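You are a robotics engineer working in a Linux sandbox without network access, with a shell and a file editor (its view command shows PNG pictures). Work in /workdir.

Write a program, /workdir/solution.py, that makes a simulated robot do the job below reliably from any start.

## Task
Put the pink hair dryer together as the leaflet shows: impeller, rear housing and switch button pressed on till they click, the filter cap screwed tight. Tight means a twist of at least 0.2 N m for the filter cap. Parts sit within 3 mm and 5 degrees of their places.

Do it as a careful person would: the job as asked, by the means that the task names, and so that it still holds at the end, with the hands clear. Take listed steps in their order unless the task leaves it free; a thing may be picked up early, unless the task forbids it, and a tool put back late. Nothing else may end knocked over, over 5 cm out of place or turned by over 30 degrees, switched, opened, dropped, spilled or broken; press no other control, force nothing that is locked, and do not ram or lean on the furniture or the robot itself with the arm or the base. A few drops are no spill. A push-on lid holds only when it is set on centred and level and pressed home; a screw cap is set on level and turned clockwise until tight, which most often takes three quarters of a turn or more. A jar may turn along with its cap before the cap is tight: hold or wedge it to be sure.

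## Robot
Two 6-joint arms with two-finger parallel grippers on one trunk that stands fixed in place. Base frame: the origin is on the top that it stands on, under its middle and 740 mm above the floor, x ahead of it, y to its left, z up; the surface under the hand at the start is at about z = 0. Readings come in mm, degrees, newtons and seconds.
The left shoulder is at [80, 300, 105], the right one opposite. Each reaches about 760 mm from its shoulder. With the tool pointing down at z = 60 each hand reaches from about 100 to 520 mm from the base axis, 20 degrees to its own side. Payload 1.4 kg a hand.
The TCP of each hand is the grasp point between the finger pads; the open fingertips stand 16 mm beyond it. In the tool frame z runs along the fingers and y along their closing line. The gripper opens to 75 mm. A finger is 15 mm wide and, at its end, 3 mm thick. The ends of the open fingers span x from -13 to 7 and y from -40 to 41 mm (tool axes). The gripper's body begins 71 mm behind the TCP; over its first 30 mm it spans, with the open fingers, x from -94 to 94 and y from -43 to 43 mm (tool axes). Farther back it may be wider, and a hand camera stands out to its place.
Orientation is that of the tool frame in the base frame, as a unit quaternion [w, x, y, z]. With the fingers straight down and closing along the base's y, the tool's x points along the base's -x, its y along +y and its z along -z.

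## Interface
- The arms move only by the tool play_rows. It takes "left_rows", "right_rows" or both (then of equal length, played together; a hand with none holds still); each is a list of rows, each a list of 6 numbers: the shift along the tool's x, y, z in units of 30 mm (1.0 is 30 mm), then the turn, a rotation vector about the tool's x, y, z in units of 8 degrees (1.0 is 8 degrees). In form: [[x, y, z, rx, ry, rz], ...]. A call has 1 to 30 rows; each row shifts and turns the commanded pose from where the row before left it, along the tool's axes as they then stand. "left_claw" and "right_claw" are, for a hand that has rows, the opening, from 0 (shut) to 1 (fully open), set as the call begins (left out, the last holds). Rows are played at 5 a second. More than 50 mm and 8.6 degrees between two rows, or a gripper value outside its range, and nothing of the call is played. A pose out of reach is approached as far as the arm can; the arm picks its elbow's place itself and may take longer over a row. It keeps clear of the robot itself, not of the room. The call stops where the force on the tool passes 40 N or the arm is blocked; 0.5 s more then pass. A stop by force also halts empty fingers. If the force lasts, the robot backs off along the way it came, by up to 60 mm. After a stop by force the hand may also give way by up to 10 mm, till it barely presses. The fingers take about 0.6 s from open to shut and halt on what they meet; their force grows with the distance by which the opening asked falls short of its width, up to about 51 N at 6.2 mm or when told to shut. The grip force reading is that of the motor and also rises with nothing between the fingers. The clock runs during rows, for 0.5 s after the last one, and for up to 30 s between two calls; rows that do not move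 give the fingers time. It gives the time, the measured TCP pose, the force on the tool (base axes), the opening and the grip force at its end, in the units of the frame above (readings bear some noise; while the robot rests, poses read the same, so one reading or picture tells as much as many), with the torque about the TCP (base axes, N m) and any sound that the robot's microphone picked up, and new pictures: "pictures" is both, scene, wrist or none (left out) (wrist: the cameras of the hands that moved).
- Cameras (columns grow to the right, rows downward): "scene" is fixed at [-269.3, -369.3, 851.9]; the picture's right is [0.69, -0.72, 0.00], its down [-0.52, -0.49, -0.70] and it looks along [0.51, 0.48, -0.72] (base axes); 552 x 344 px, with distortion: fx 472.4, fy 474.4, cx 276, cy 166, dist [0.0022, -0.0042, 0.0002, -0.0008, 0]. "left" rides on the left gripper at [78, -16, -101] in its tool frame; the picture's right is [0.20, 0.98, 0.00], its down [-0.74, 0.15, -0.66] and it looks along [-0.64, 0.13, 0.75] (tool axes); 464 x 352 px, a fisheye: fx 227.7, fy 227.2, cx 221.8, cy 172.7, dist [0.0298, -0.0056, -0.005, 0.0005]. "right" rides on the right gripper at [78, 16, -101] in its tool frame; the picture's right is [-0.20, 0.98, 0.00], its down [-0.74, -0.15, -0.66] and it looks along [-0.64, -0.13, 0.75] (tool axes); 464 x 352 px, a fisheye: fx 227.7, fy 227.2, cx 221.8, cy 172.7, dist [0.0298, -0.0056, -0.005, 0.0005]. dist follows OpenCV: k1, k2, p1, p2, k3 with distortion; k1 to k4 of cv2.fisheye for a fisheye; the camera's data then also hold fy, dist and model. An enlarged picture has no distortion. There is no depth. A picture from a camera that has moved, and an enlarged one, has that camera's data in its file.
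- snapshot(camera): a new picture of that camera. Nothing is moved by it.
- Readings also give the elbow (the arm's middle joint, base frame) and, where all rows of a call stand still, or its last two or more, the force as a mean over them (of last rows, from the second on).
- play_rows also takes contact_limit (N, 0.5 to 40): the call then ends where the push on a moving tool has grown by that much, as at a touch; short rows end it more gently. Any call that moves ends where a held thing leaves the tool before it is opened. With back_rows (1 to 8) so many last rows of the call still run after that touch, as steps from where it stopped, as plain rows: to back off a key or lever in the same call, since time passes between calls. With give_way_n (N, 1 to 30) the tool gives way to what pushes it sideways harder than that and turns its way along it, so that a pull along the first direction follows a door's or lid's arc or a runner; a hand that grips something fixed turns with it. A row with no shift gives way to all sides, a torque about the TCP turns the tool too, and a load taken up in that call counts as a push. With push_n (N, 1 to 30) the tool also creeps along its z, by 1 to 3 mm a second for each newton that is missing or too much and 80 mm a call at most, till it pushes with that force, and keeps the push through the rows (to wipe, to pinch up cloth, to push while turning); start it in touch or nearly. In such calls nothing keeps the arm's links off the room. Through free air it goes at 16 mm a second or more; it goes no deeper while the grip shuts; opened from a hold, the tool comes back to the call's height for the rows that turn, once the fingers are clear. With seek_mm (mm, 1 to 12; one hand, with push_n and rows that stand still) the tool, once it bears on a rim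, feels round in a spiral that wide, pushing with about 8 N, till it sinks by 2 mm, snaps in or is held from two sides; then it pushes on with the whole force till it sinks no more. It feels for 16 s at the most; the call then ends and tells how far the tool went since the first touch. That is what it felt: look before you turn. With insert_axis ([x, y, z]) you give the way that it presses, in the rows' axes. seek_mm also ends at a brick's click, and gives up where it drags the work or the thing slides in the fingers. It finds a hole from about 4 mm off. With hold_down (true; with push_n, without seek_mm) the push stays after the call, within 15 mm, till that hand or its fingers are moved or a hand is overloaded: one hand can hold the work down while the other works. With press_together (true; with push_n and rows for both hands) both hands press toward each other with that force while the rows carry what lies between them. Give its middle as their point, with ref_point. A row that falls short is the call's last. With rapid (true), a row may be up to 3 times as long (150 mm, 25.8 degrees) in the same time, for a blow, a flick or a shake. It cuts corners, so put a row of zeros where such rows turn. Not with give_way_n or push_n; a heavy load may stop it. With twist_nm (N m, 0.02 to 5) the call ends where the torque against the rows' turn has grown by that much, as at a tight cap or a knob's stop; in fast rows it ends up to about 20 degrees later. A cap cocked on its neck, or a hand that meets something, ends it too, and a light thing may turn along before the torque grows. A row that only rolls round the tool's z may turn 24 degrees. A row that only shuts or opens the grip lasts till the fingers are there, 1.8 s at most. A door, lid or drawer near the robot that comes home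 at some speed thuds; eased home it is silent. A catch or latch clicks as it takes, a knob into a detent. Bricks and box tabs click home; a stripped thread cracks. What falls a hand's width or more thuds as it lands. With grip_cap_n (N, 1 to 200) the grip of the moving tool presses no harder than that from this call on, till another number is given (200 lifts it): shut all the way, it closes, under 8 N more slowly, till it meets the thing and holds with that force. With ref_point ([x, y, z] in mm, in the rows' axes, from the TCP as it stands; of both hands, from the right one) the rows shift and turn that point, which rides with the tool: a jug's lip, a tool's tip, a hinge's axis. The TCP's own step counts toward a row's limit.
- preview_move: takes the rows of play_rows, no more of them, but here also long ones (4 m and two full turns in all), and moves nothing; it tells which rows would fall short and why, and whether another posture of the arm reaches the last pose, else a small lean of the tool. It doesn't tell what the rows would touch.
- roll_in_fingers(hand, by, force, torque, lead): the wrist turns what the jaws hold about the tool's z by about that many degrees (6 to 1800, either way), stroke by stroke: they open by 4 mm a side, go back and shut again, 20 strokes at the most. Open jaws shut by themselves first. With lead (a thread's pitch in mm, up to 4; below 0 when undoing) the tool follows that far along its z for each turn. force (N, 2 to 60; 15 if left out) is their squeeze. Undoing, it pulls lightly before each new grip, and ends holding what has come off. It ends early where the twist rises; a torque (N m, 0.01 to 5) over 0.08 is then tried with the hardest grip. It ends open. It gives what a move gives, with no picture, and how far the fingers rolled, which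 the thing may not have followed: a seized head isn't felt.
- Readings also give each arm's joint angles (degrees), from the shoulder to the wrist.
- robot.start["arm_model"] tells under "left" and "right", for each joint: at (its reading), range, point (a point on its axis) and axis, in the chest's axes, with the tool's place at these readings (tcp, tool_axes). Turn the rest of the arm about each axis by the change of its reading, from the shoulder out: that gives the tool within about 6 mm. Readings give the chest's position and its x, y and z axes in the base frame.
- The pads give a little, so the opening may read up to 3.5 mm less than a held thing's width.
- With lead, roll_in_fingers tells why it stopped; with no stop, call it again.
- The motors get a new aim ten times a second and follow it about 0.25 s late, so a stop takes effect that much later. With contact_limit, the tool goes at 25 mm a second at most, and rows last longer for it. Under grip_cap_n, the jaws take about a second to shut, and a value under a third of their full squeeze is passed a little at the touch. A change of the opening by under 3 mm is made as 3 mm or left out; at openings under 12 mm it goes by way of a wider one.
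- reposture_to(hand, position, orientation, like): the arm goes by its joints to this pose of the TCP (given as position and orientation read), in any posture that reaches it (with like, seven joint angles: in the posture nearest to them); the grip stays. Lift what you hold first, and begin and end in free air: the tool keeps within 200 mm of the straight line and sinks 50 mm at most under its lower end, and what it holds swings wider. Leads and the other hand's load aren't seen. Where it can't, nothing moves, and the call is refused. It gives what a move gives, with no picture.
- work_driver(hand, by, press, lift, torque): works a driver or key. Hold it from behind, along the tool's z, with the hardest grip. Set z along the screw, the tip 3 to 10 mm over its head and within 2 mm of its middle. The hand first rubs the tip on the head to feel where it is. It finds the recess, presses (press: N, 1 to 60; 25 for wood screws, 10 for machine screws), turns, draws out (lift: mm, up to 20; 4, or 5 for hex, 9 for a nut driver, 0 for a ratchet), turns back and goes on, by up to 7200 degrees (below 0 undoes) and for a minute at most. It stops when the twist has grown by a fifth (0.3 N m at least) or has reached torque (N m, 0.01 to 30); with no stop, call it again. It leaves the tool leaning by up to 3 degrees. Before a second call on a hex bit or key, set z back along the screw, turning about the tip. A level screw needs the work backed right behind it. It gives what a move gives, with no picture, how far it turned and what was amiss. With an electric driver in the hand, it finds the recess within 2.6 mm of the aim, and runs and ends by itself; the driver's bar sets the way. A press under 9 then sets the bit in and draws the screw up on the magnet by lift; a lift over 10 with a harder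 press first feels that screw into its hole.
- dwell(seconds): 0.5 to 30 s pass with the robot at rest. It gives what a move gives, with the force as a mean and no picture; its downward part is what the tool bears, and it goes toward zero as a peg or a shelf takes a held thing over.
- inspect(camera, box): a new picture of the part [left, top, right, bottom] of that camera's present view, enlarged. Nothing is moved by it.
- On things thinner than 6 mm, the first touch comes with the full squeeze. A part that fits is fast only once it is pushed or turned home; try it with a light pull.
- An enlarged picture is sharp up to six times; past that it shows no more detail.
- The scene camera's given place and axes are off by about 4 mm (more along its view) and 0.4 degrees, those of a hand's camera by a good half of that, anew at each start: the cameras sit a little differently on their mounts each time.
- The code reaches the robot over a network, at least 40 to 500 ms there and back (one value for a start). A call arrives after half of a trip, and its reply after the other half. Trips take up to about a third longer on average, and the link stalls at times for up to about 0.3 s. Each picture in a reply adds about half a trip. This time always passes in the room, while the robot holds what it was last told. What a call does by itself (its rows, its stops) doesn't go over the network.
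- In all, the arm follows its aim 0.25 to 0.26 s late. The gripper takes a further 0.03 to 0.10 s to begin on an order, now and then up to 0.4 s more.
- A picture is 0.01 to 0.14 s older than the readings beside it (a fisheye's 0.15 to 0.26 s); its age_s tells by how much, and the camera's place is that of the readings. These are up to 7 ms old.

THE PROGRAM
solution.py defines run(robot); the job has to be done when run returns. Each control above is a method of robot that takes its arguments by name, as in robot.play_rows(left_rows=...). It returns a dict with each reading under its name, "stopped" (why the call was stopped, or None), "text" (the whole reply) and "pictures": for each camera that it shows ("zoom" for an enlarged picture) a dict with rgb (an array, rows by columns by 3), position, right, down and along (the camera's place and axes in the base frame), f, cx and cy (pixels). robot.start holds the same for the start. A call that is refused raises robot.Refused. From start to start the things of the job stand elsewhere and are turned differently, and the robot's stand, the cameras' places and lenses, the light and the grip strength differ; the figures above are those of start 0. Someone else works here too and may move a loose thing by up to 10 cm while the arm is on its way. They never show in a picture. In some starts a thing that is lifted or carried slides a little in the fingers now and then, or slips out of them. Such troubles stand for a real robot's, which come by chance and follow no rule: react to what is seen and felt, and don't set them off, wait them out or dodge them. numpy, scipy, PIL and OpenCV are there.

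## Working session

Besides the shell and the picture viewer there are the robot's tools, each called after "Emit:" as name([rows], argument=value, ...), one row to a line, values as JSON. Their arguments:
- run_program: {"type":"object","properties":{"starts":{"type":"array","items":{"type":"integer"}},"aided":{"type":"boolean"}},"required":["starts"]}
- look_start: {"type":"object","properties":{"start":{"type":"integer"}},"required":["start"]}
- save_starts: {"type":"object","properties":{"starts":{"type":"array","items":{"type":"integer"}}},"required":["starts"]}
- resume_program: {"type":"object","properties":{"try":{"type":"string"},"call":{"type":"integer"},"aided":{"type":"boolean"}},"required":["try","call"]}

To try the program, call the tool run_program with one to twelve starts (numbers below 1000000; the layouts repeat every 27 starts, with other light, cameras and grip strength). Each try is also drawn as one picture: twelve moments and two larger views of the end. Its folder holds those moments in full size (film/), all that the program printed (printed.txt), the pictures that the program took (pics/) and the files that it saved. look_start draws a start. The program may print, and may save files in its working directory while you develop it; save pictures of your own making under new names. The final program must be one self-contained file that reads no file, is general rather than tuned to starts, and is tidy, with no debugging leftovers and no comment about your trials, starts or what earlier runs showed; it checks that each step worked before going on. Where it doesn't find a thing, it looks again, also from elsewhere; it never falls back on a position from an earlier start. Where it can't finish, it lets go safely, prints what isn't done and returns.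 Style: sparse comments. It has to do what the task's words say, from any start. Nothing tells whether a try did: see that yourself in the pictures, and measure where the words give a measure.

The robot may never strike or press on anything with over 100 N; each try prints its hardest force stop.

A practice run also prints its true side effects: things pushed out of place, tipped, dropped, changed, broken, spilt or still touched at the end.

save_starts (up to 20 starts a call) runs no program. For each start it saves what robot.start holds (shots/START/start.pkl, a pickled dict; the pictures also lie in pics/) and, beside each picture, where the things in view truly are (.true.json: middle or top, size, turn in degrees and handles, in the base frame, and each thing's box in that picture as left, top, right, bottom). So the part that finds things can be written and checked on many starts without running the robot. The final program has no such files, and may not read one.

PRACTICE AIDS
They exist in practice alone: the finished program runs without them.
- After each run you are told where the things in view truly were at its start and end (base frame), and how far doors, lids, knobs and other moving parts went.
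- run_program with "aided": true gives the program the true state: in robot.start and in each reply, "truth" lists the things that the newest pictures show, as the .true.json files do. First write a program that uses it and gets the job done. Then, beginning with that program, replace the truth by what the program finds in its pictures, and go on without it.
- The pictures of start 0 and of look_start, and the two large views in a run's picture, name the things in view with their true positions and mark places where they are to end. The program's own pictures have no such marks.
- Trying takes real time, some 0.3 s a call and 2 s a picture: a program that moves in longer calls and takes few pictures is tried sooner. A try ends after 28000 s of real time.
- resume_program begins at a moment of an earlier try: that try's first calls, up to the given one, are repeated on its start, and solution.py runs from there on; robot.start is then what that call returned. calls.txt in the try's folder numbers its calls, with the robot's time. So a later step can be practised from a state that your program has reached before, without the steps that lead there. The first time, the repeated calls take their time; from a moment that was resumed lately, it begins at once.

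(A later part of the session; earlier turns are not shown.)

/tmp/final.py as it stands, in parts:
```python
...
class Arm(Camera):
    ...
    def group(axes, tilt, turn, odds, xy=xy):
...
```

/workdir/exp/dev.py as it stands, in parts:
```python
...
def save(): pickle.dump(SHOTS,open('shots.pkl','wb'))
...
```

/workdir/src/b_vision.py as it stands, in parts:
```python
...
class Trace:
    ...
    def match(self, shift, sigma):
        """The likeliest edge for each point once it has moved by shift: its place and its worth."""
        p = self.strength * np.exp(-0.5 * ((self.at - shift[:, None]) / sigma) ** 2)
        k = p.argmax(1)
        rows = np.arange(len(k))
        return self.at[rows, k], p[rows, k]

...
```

View /workdir/runs/033_start1017/film.png

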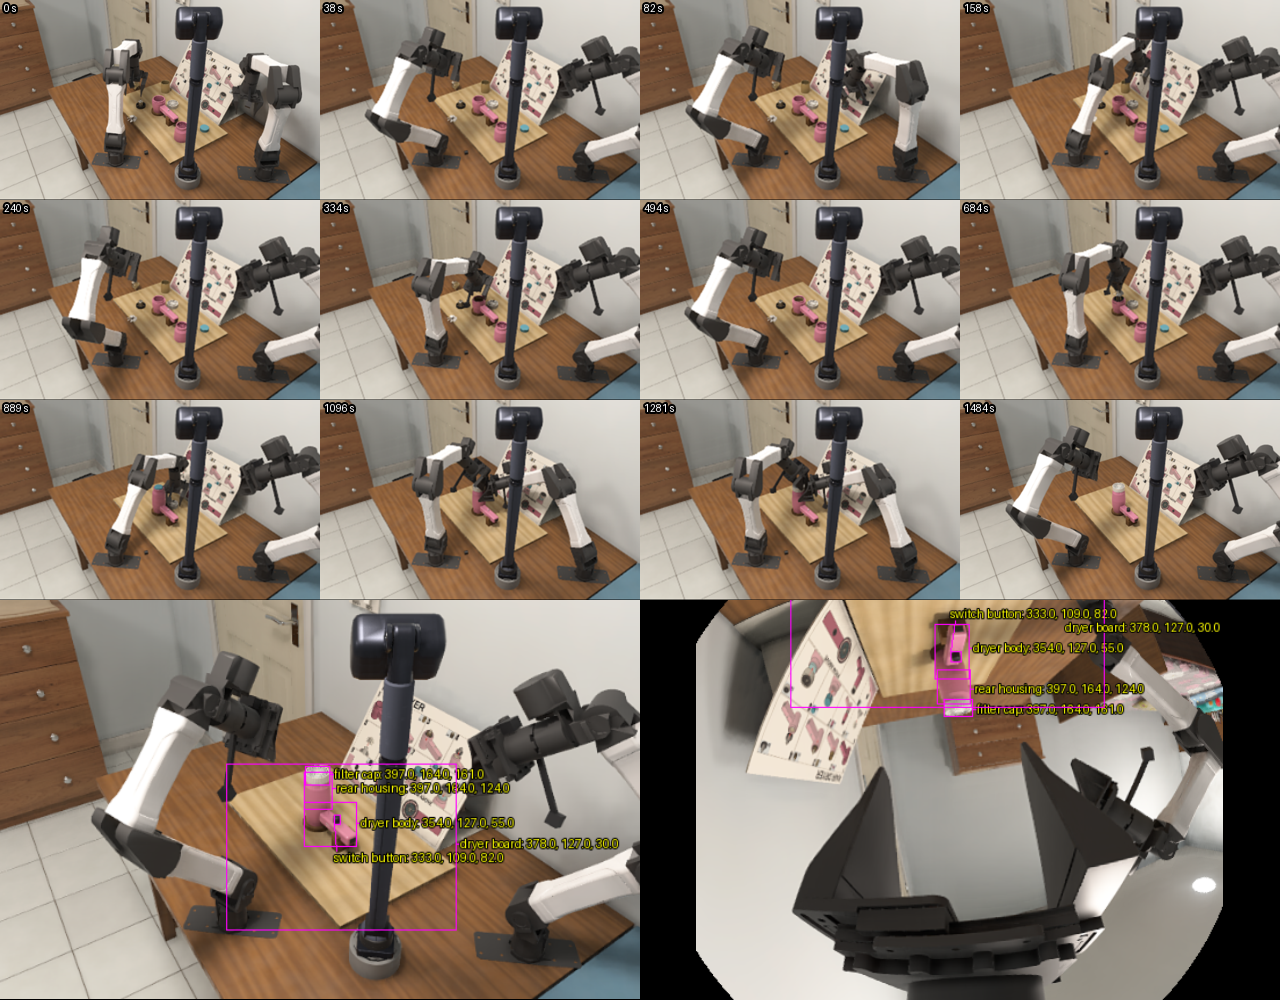

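View /workdir/runs/033_start1020/film.png

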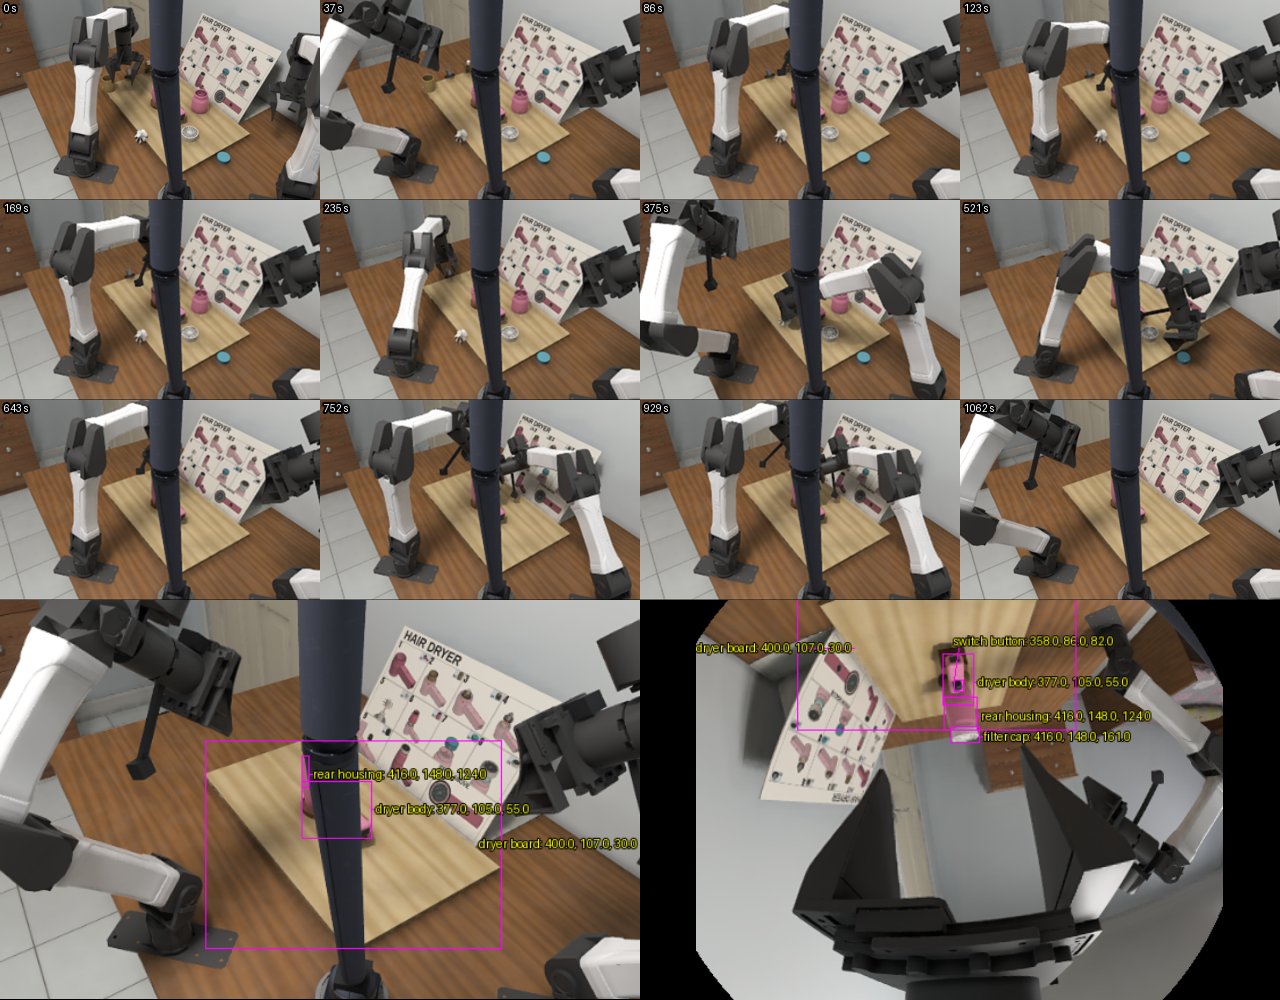

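View /workdir/runs/033_start1018/film.png

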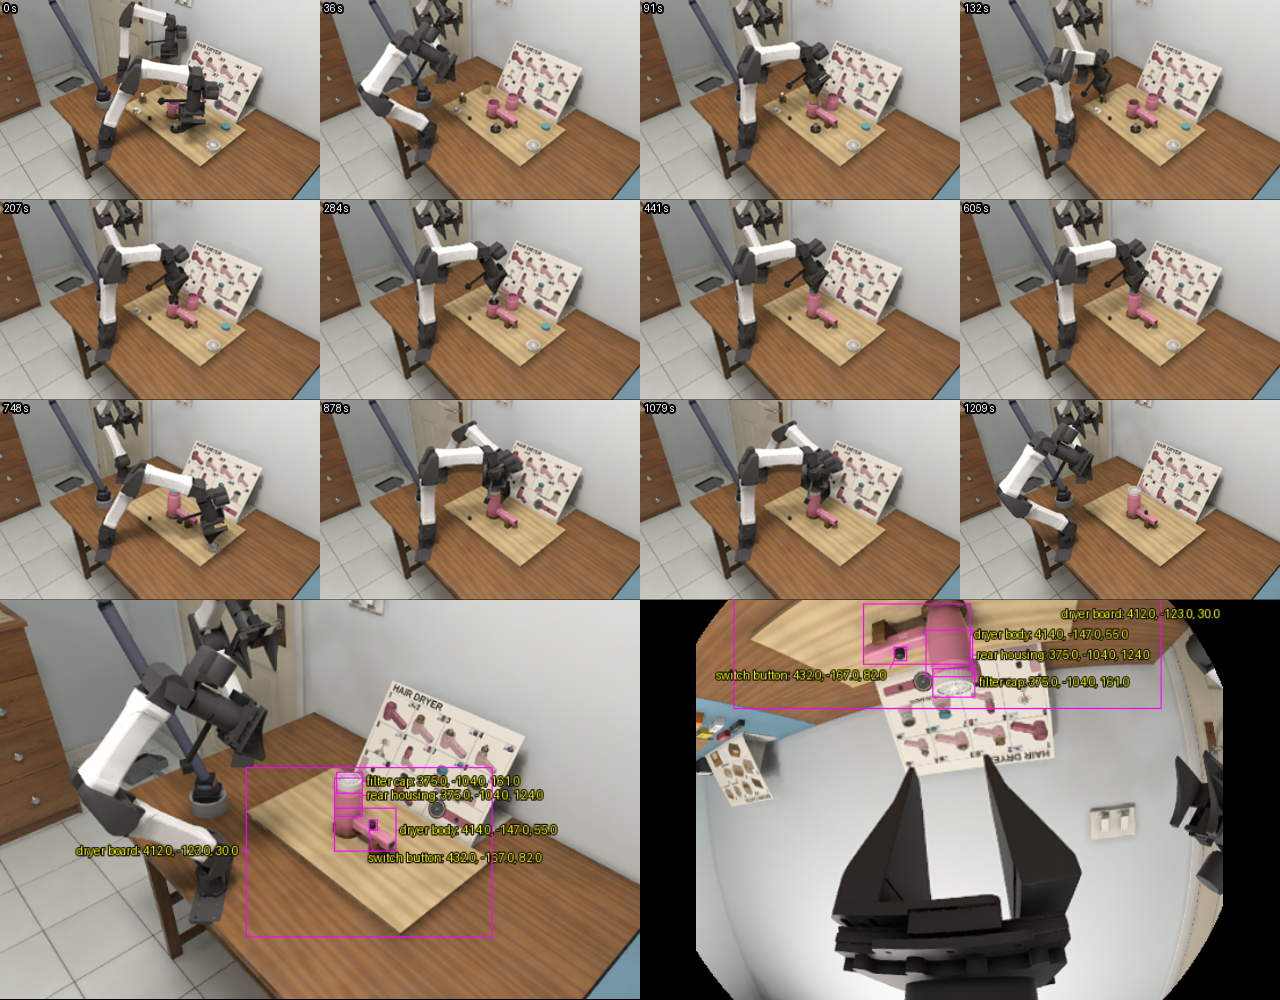

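View /workdir/runs/033_start1016/film.png

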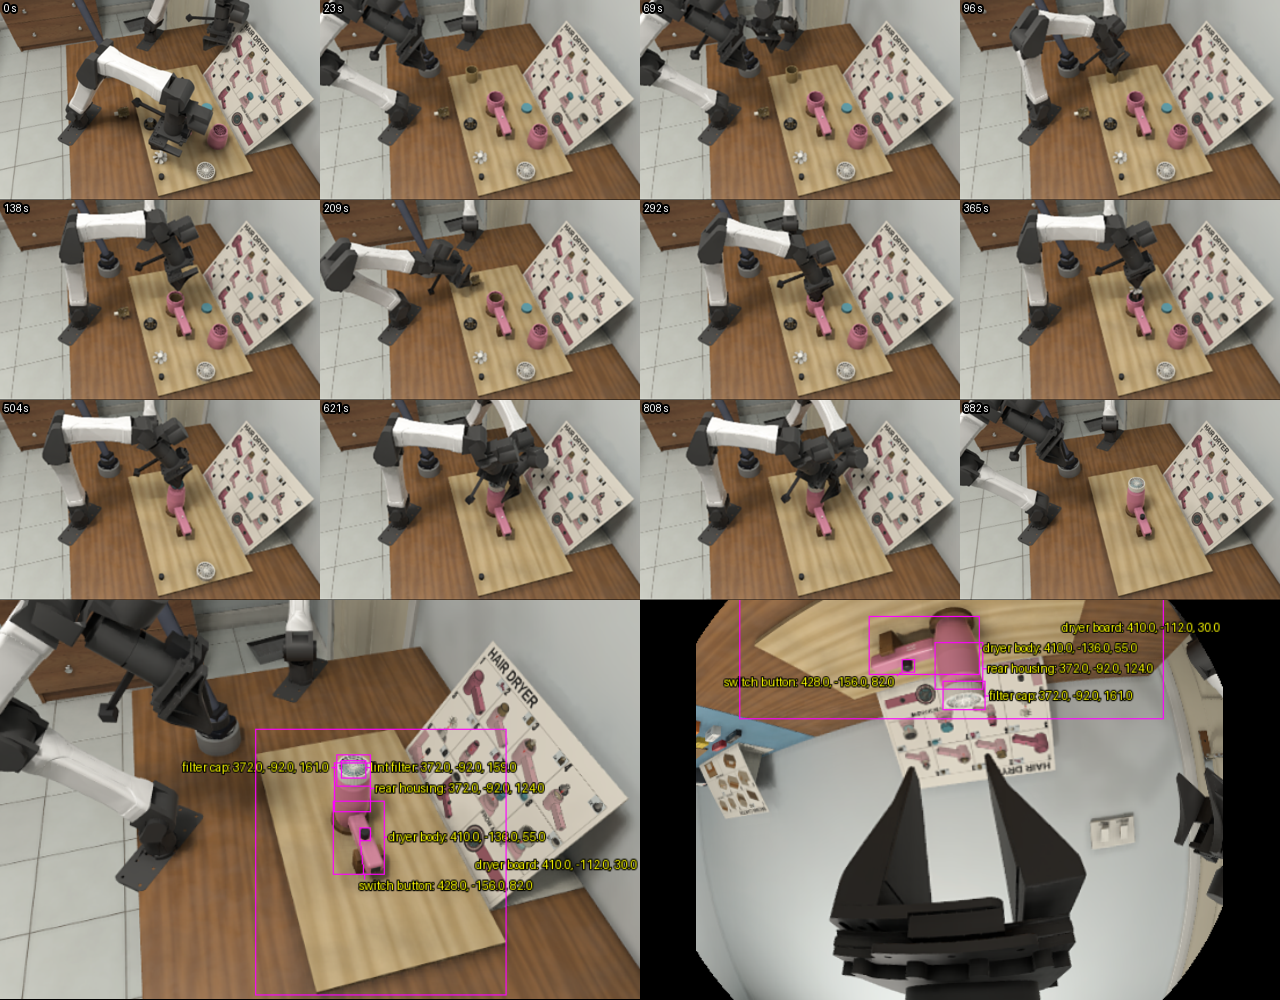

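```bash
cd /workdir && cat > /tmp/ends.py <<'E'
import glob, os, re
import numpy as np, cv2
from PIL import Image, ImageDraw
ds = sorted(glob.glob('runs/03[23]_start*'), key=lambda d:int(d.split('start')[1]))
W,H=320,220
im=Image.new('RGB',(6*W,4*H))
for i,d in enumerate(ds):
    f=sorted(glob.glob(d+'/film/*.png'))[-1]
    a=Image.open(f).convert('RGB'); w,h=a.size
    a=a.crop((int(w*.2),int(h*.15),int(w*.85),int(h*.9))).resize((W,H),Image.LANCZOS)
    ImageDraw.Draw(a).text((3,3),d.split('start')[1],fill='yellow')
    im.paste(a,((i%6)*W,(i//6)*H))
im.save('view/ends_033.png')
S=260
im=Image.new('RGB',(6*S,2*S))
for r,d in enumerate(['runs/033_start1020','runs/032_start26']):
    fs=sorted([f for f in glob.glob(d+'/pics/*') if not f.endswith('.json')], key=lambda f:int(re.match(r'\d+',os.path.basename(f)).group()))
    hit=[]
    for f in fs:
        hsv=cv2.cvtColor(cv2.imread(f),cv2.COLOR_BGR2HSV)
        blue=((hsv[...,0]>80)&(hsv[...,0]<105)&(hsv[...,1]>70)).mean()
        if blue>0.01: hit.append(f)
    print(d,len(fs),[os.path.basename(f) for f in hit[-6:]])
    for c,f in enumerate(hit[-6:]):
        a=Image.open(f).convert('RGB'); a.thumbnail((S,S))
        ImageDraw.Draw(a).text((3,3),d.split('start')[1]+' '+os.path.basename(f),fill='yellow')
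        im.paste(a,(c*S,r*S))
im.save('view/lint_033.png')
E
python /tmp/ends.py; grep -l "left the tool" runs/03[23]_start*/printed.txt | wc -l; grep -l "no longer where" runs/03[23]_start*/printed.txt | wc -l; cat runs/03[23]_start*/printed.txt | sed 's/row [0-9]*//' | cut -c1-70 | sort | uniq -c
```

```text
runs/033_start1020 246 ['422_zoom.png', '430_zoom.png', '431_zoom.png', '455_zoom.png', '456_zoom.png', '478_zoom.png']
runs/032_start26 242 ['430_zoom.png', '431_zoom.png', '439_zoom.png', '440_zoom.png', '459_zoom.png', '460_zoom.png']
4
7
     24 The hair dryer is put together.
      1 Trouble: out of the right arm's reach.
      3 Trouble: the dryer impeller is no longer where it was.
      1 Trouble: the dryer motor is no longer where it was.
      2 Trouble: the filter cap is no longer where it was.
      1 Trouble: the fingers missed the lint filter.
      3 Trouble: the left arm stopped: stopped in  (left hand): the held thing
      1 Trouble: the lint filter does not go in.
      2 Trouble: the lint filter is no longer where it was.
      1 Trouble: the mica liner is no longer where it was.
      1 Trouble: the rear housing is no longer where it was.
      1 Trouble: the right arm stopped: stopped in  (right hand): the held thi
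      1 Trouble: the switch button is no longer where it was.
```

View /workdir/view/ends_033.png

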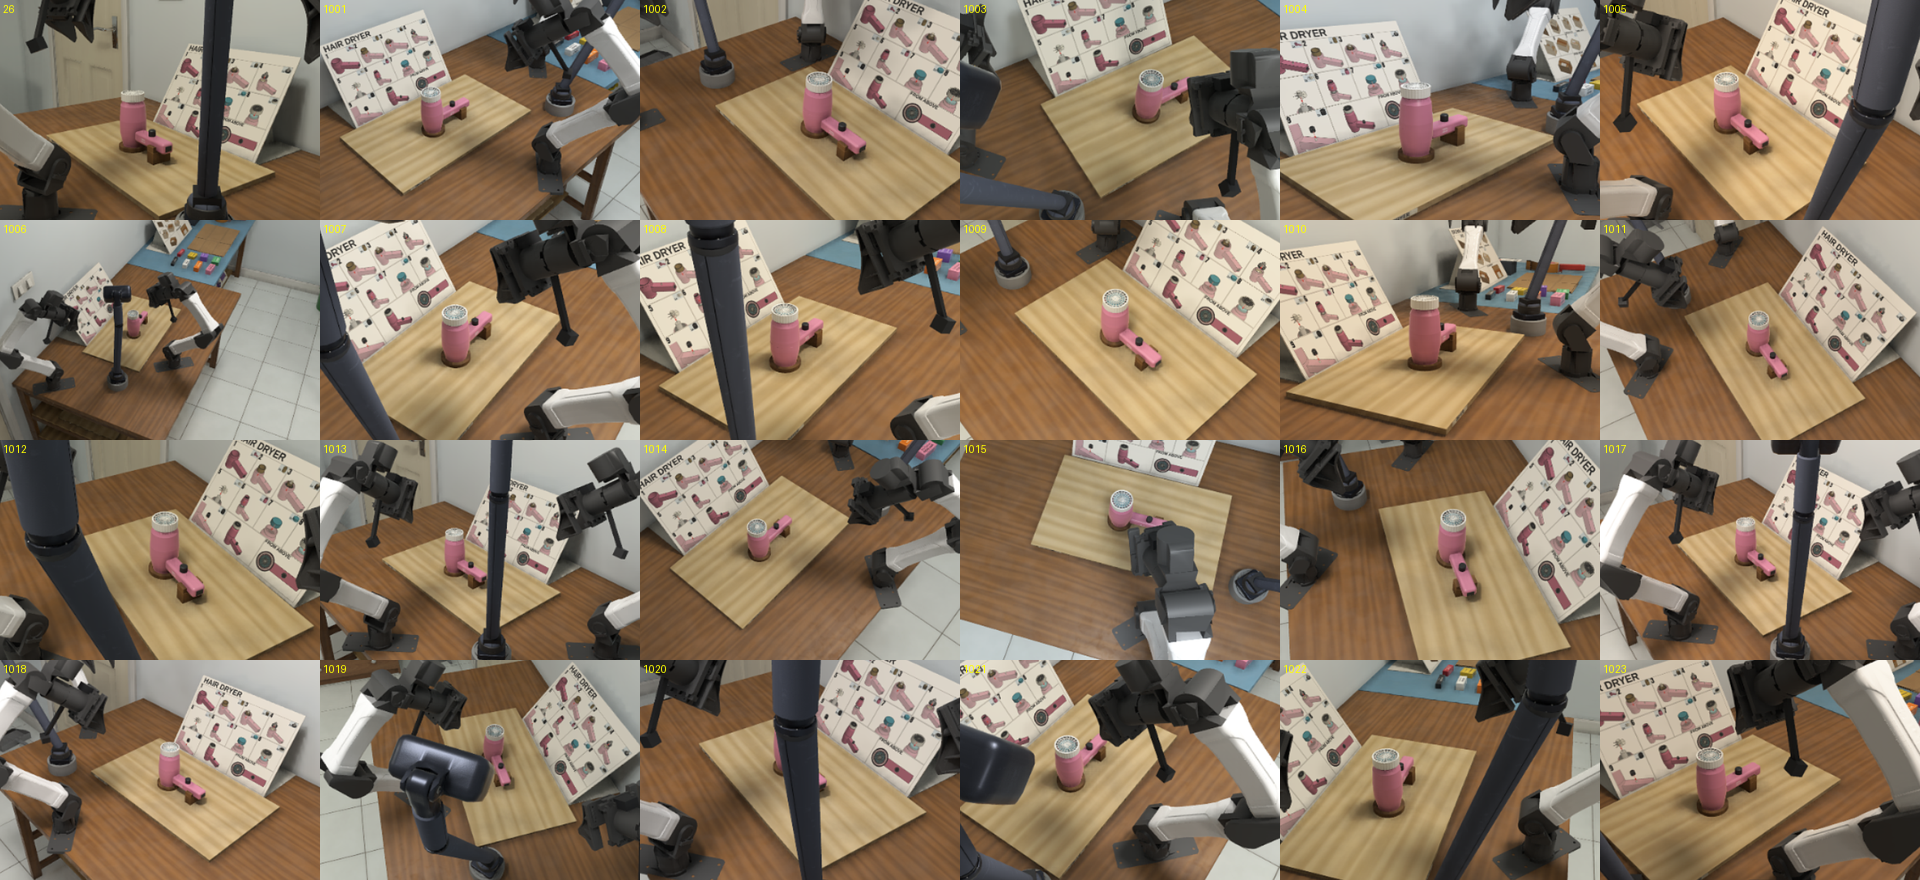

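View /workdir/view/lint_033.png

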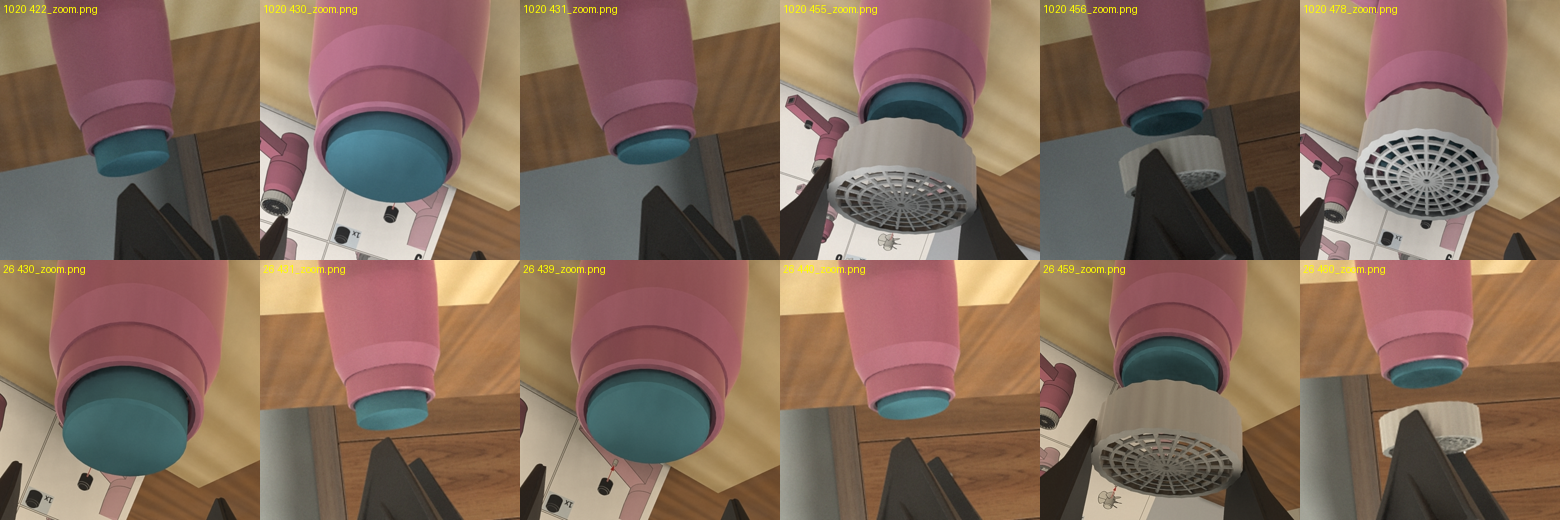

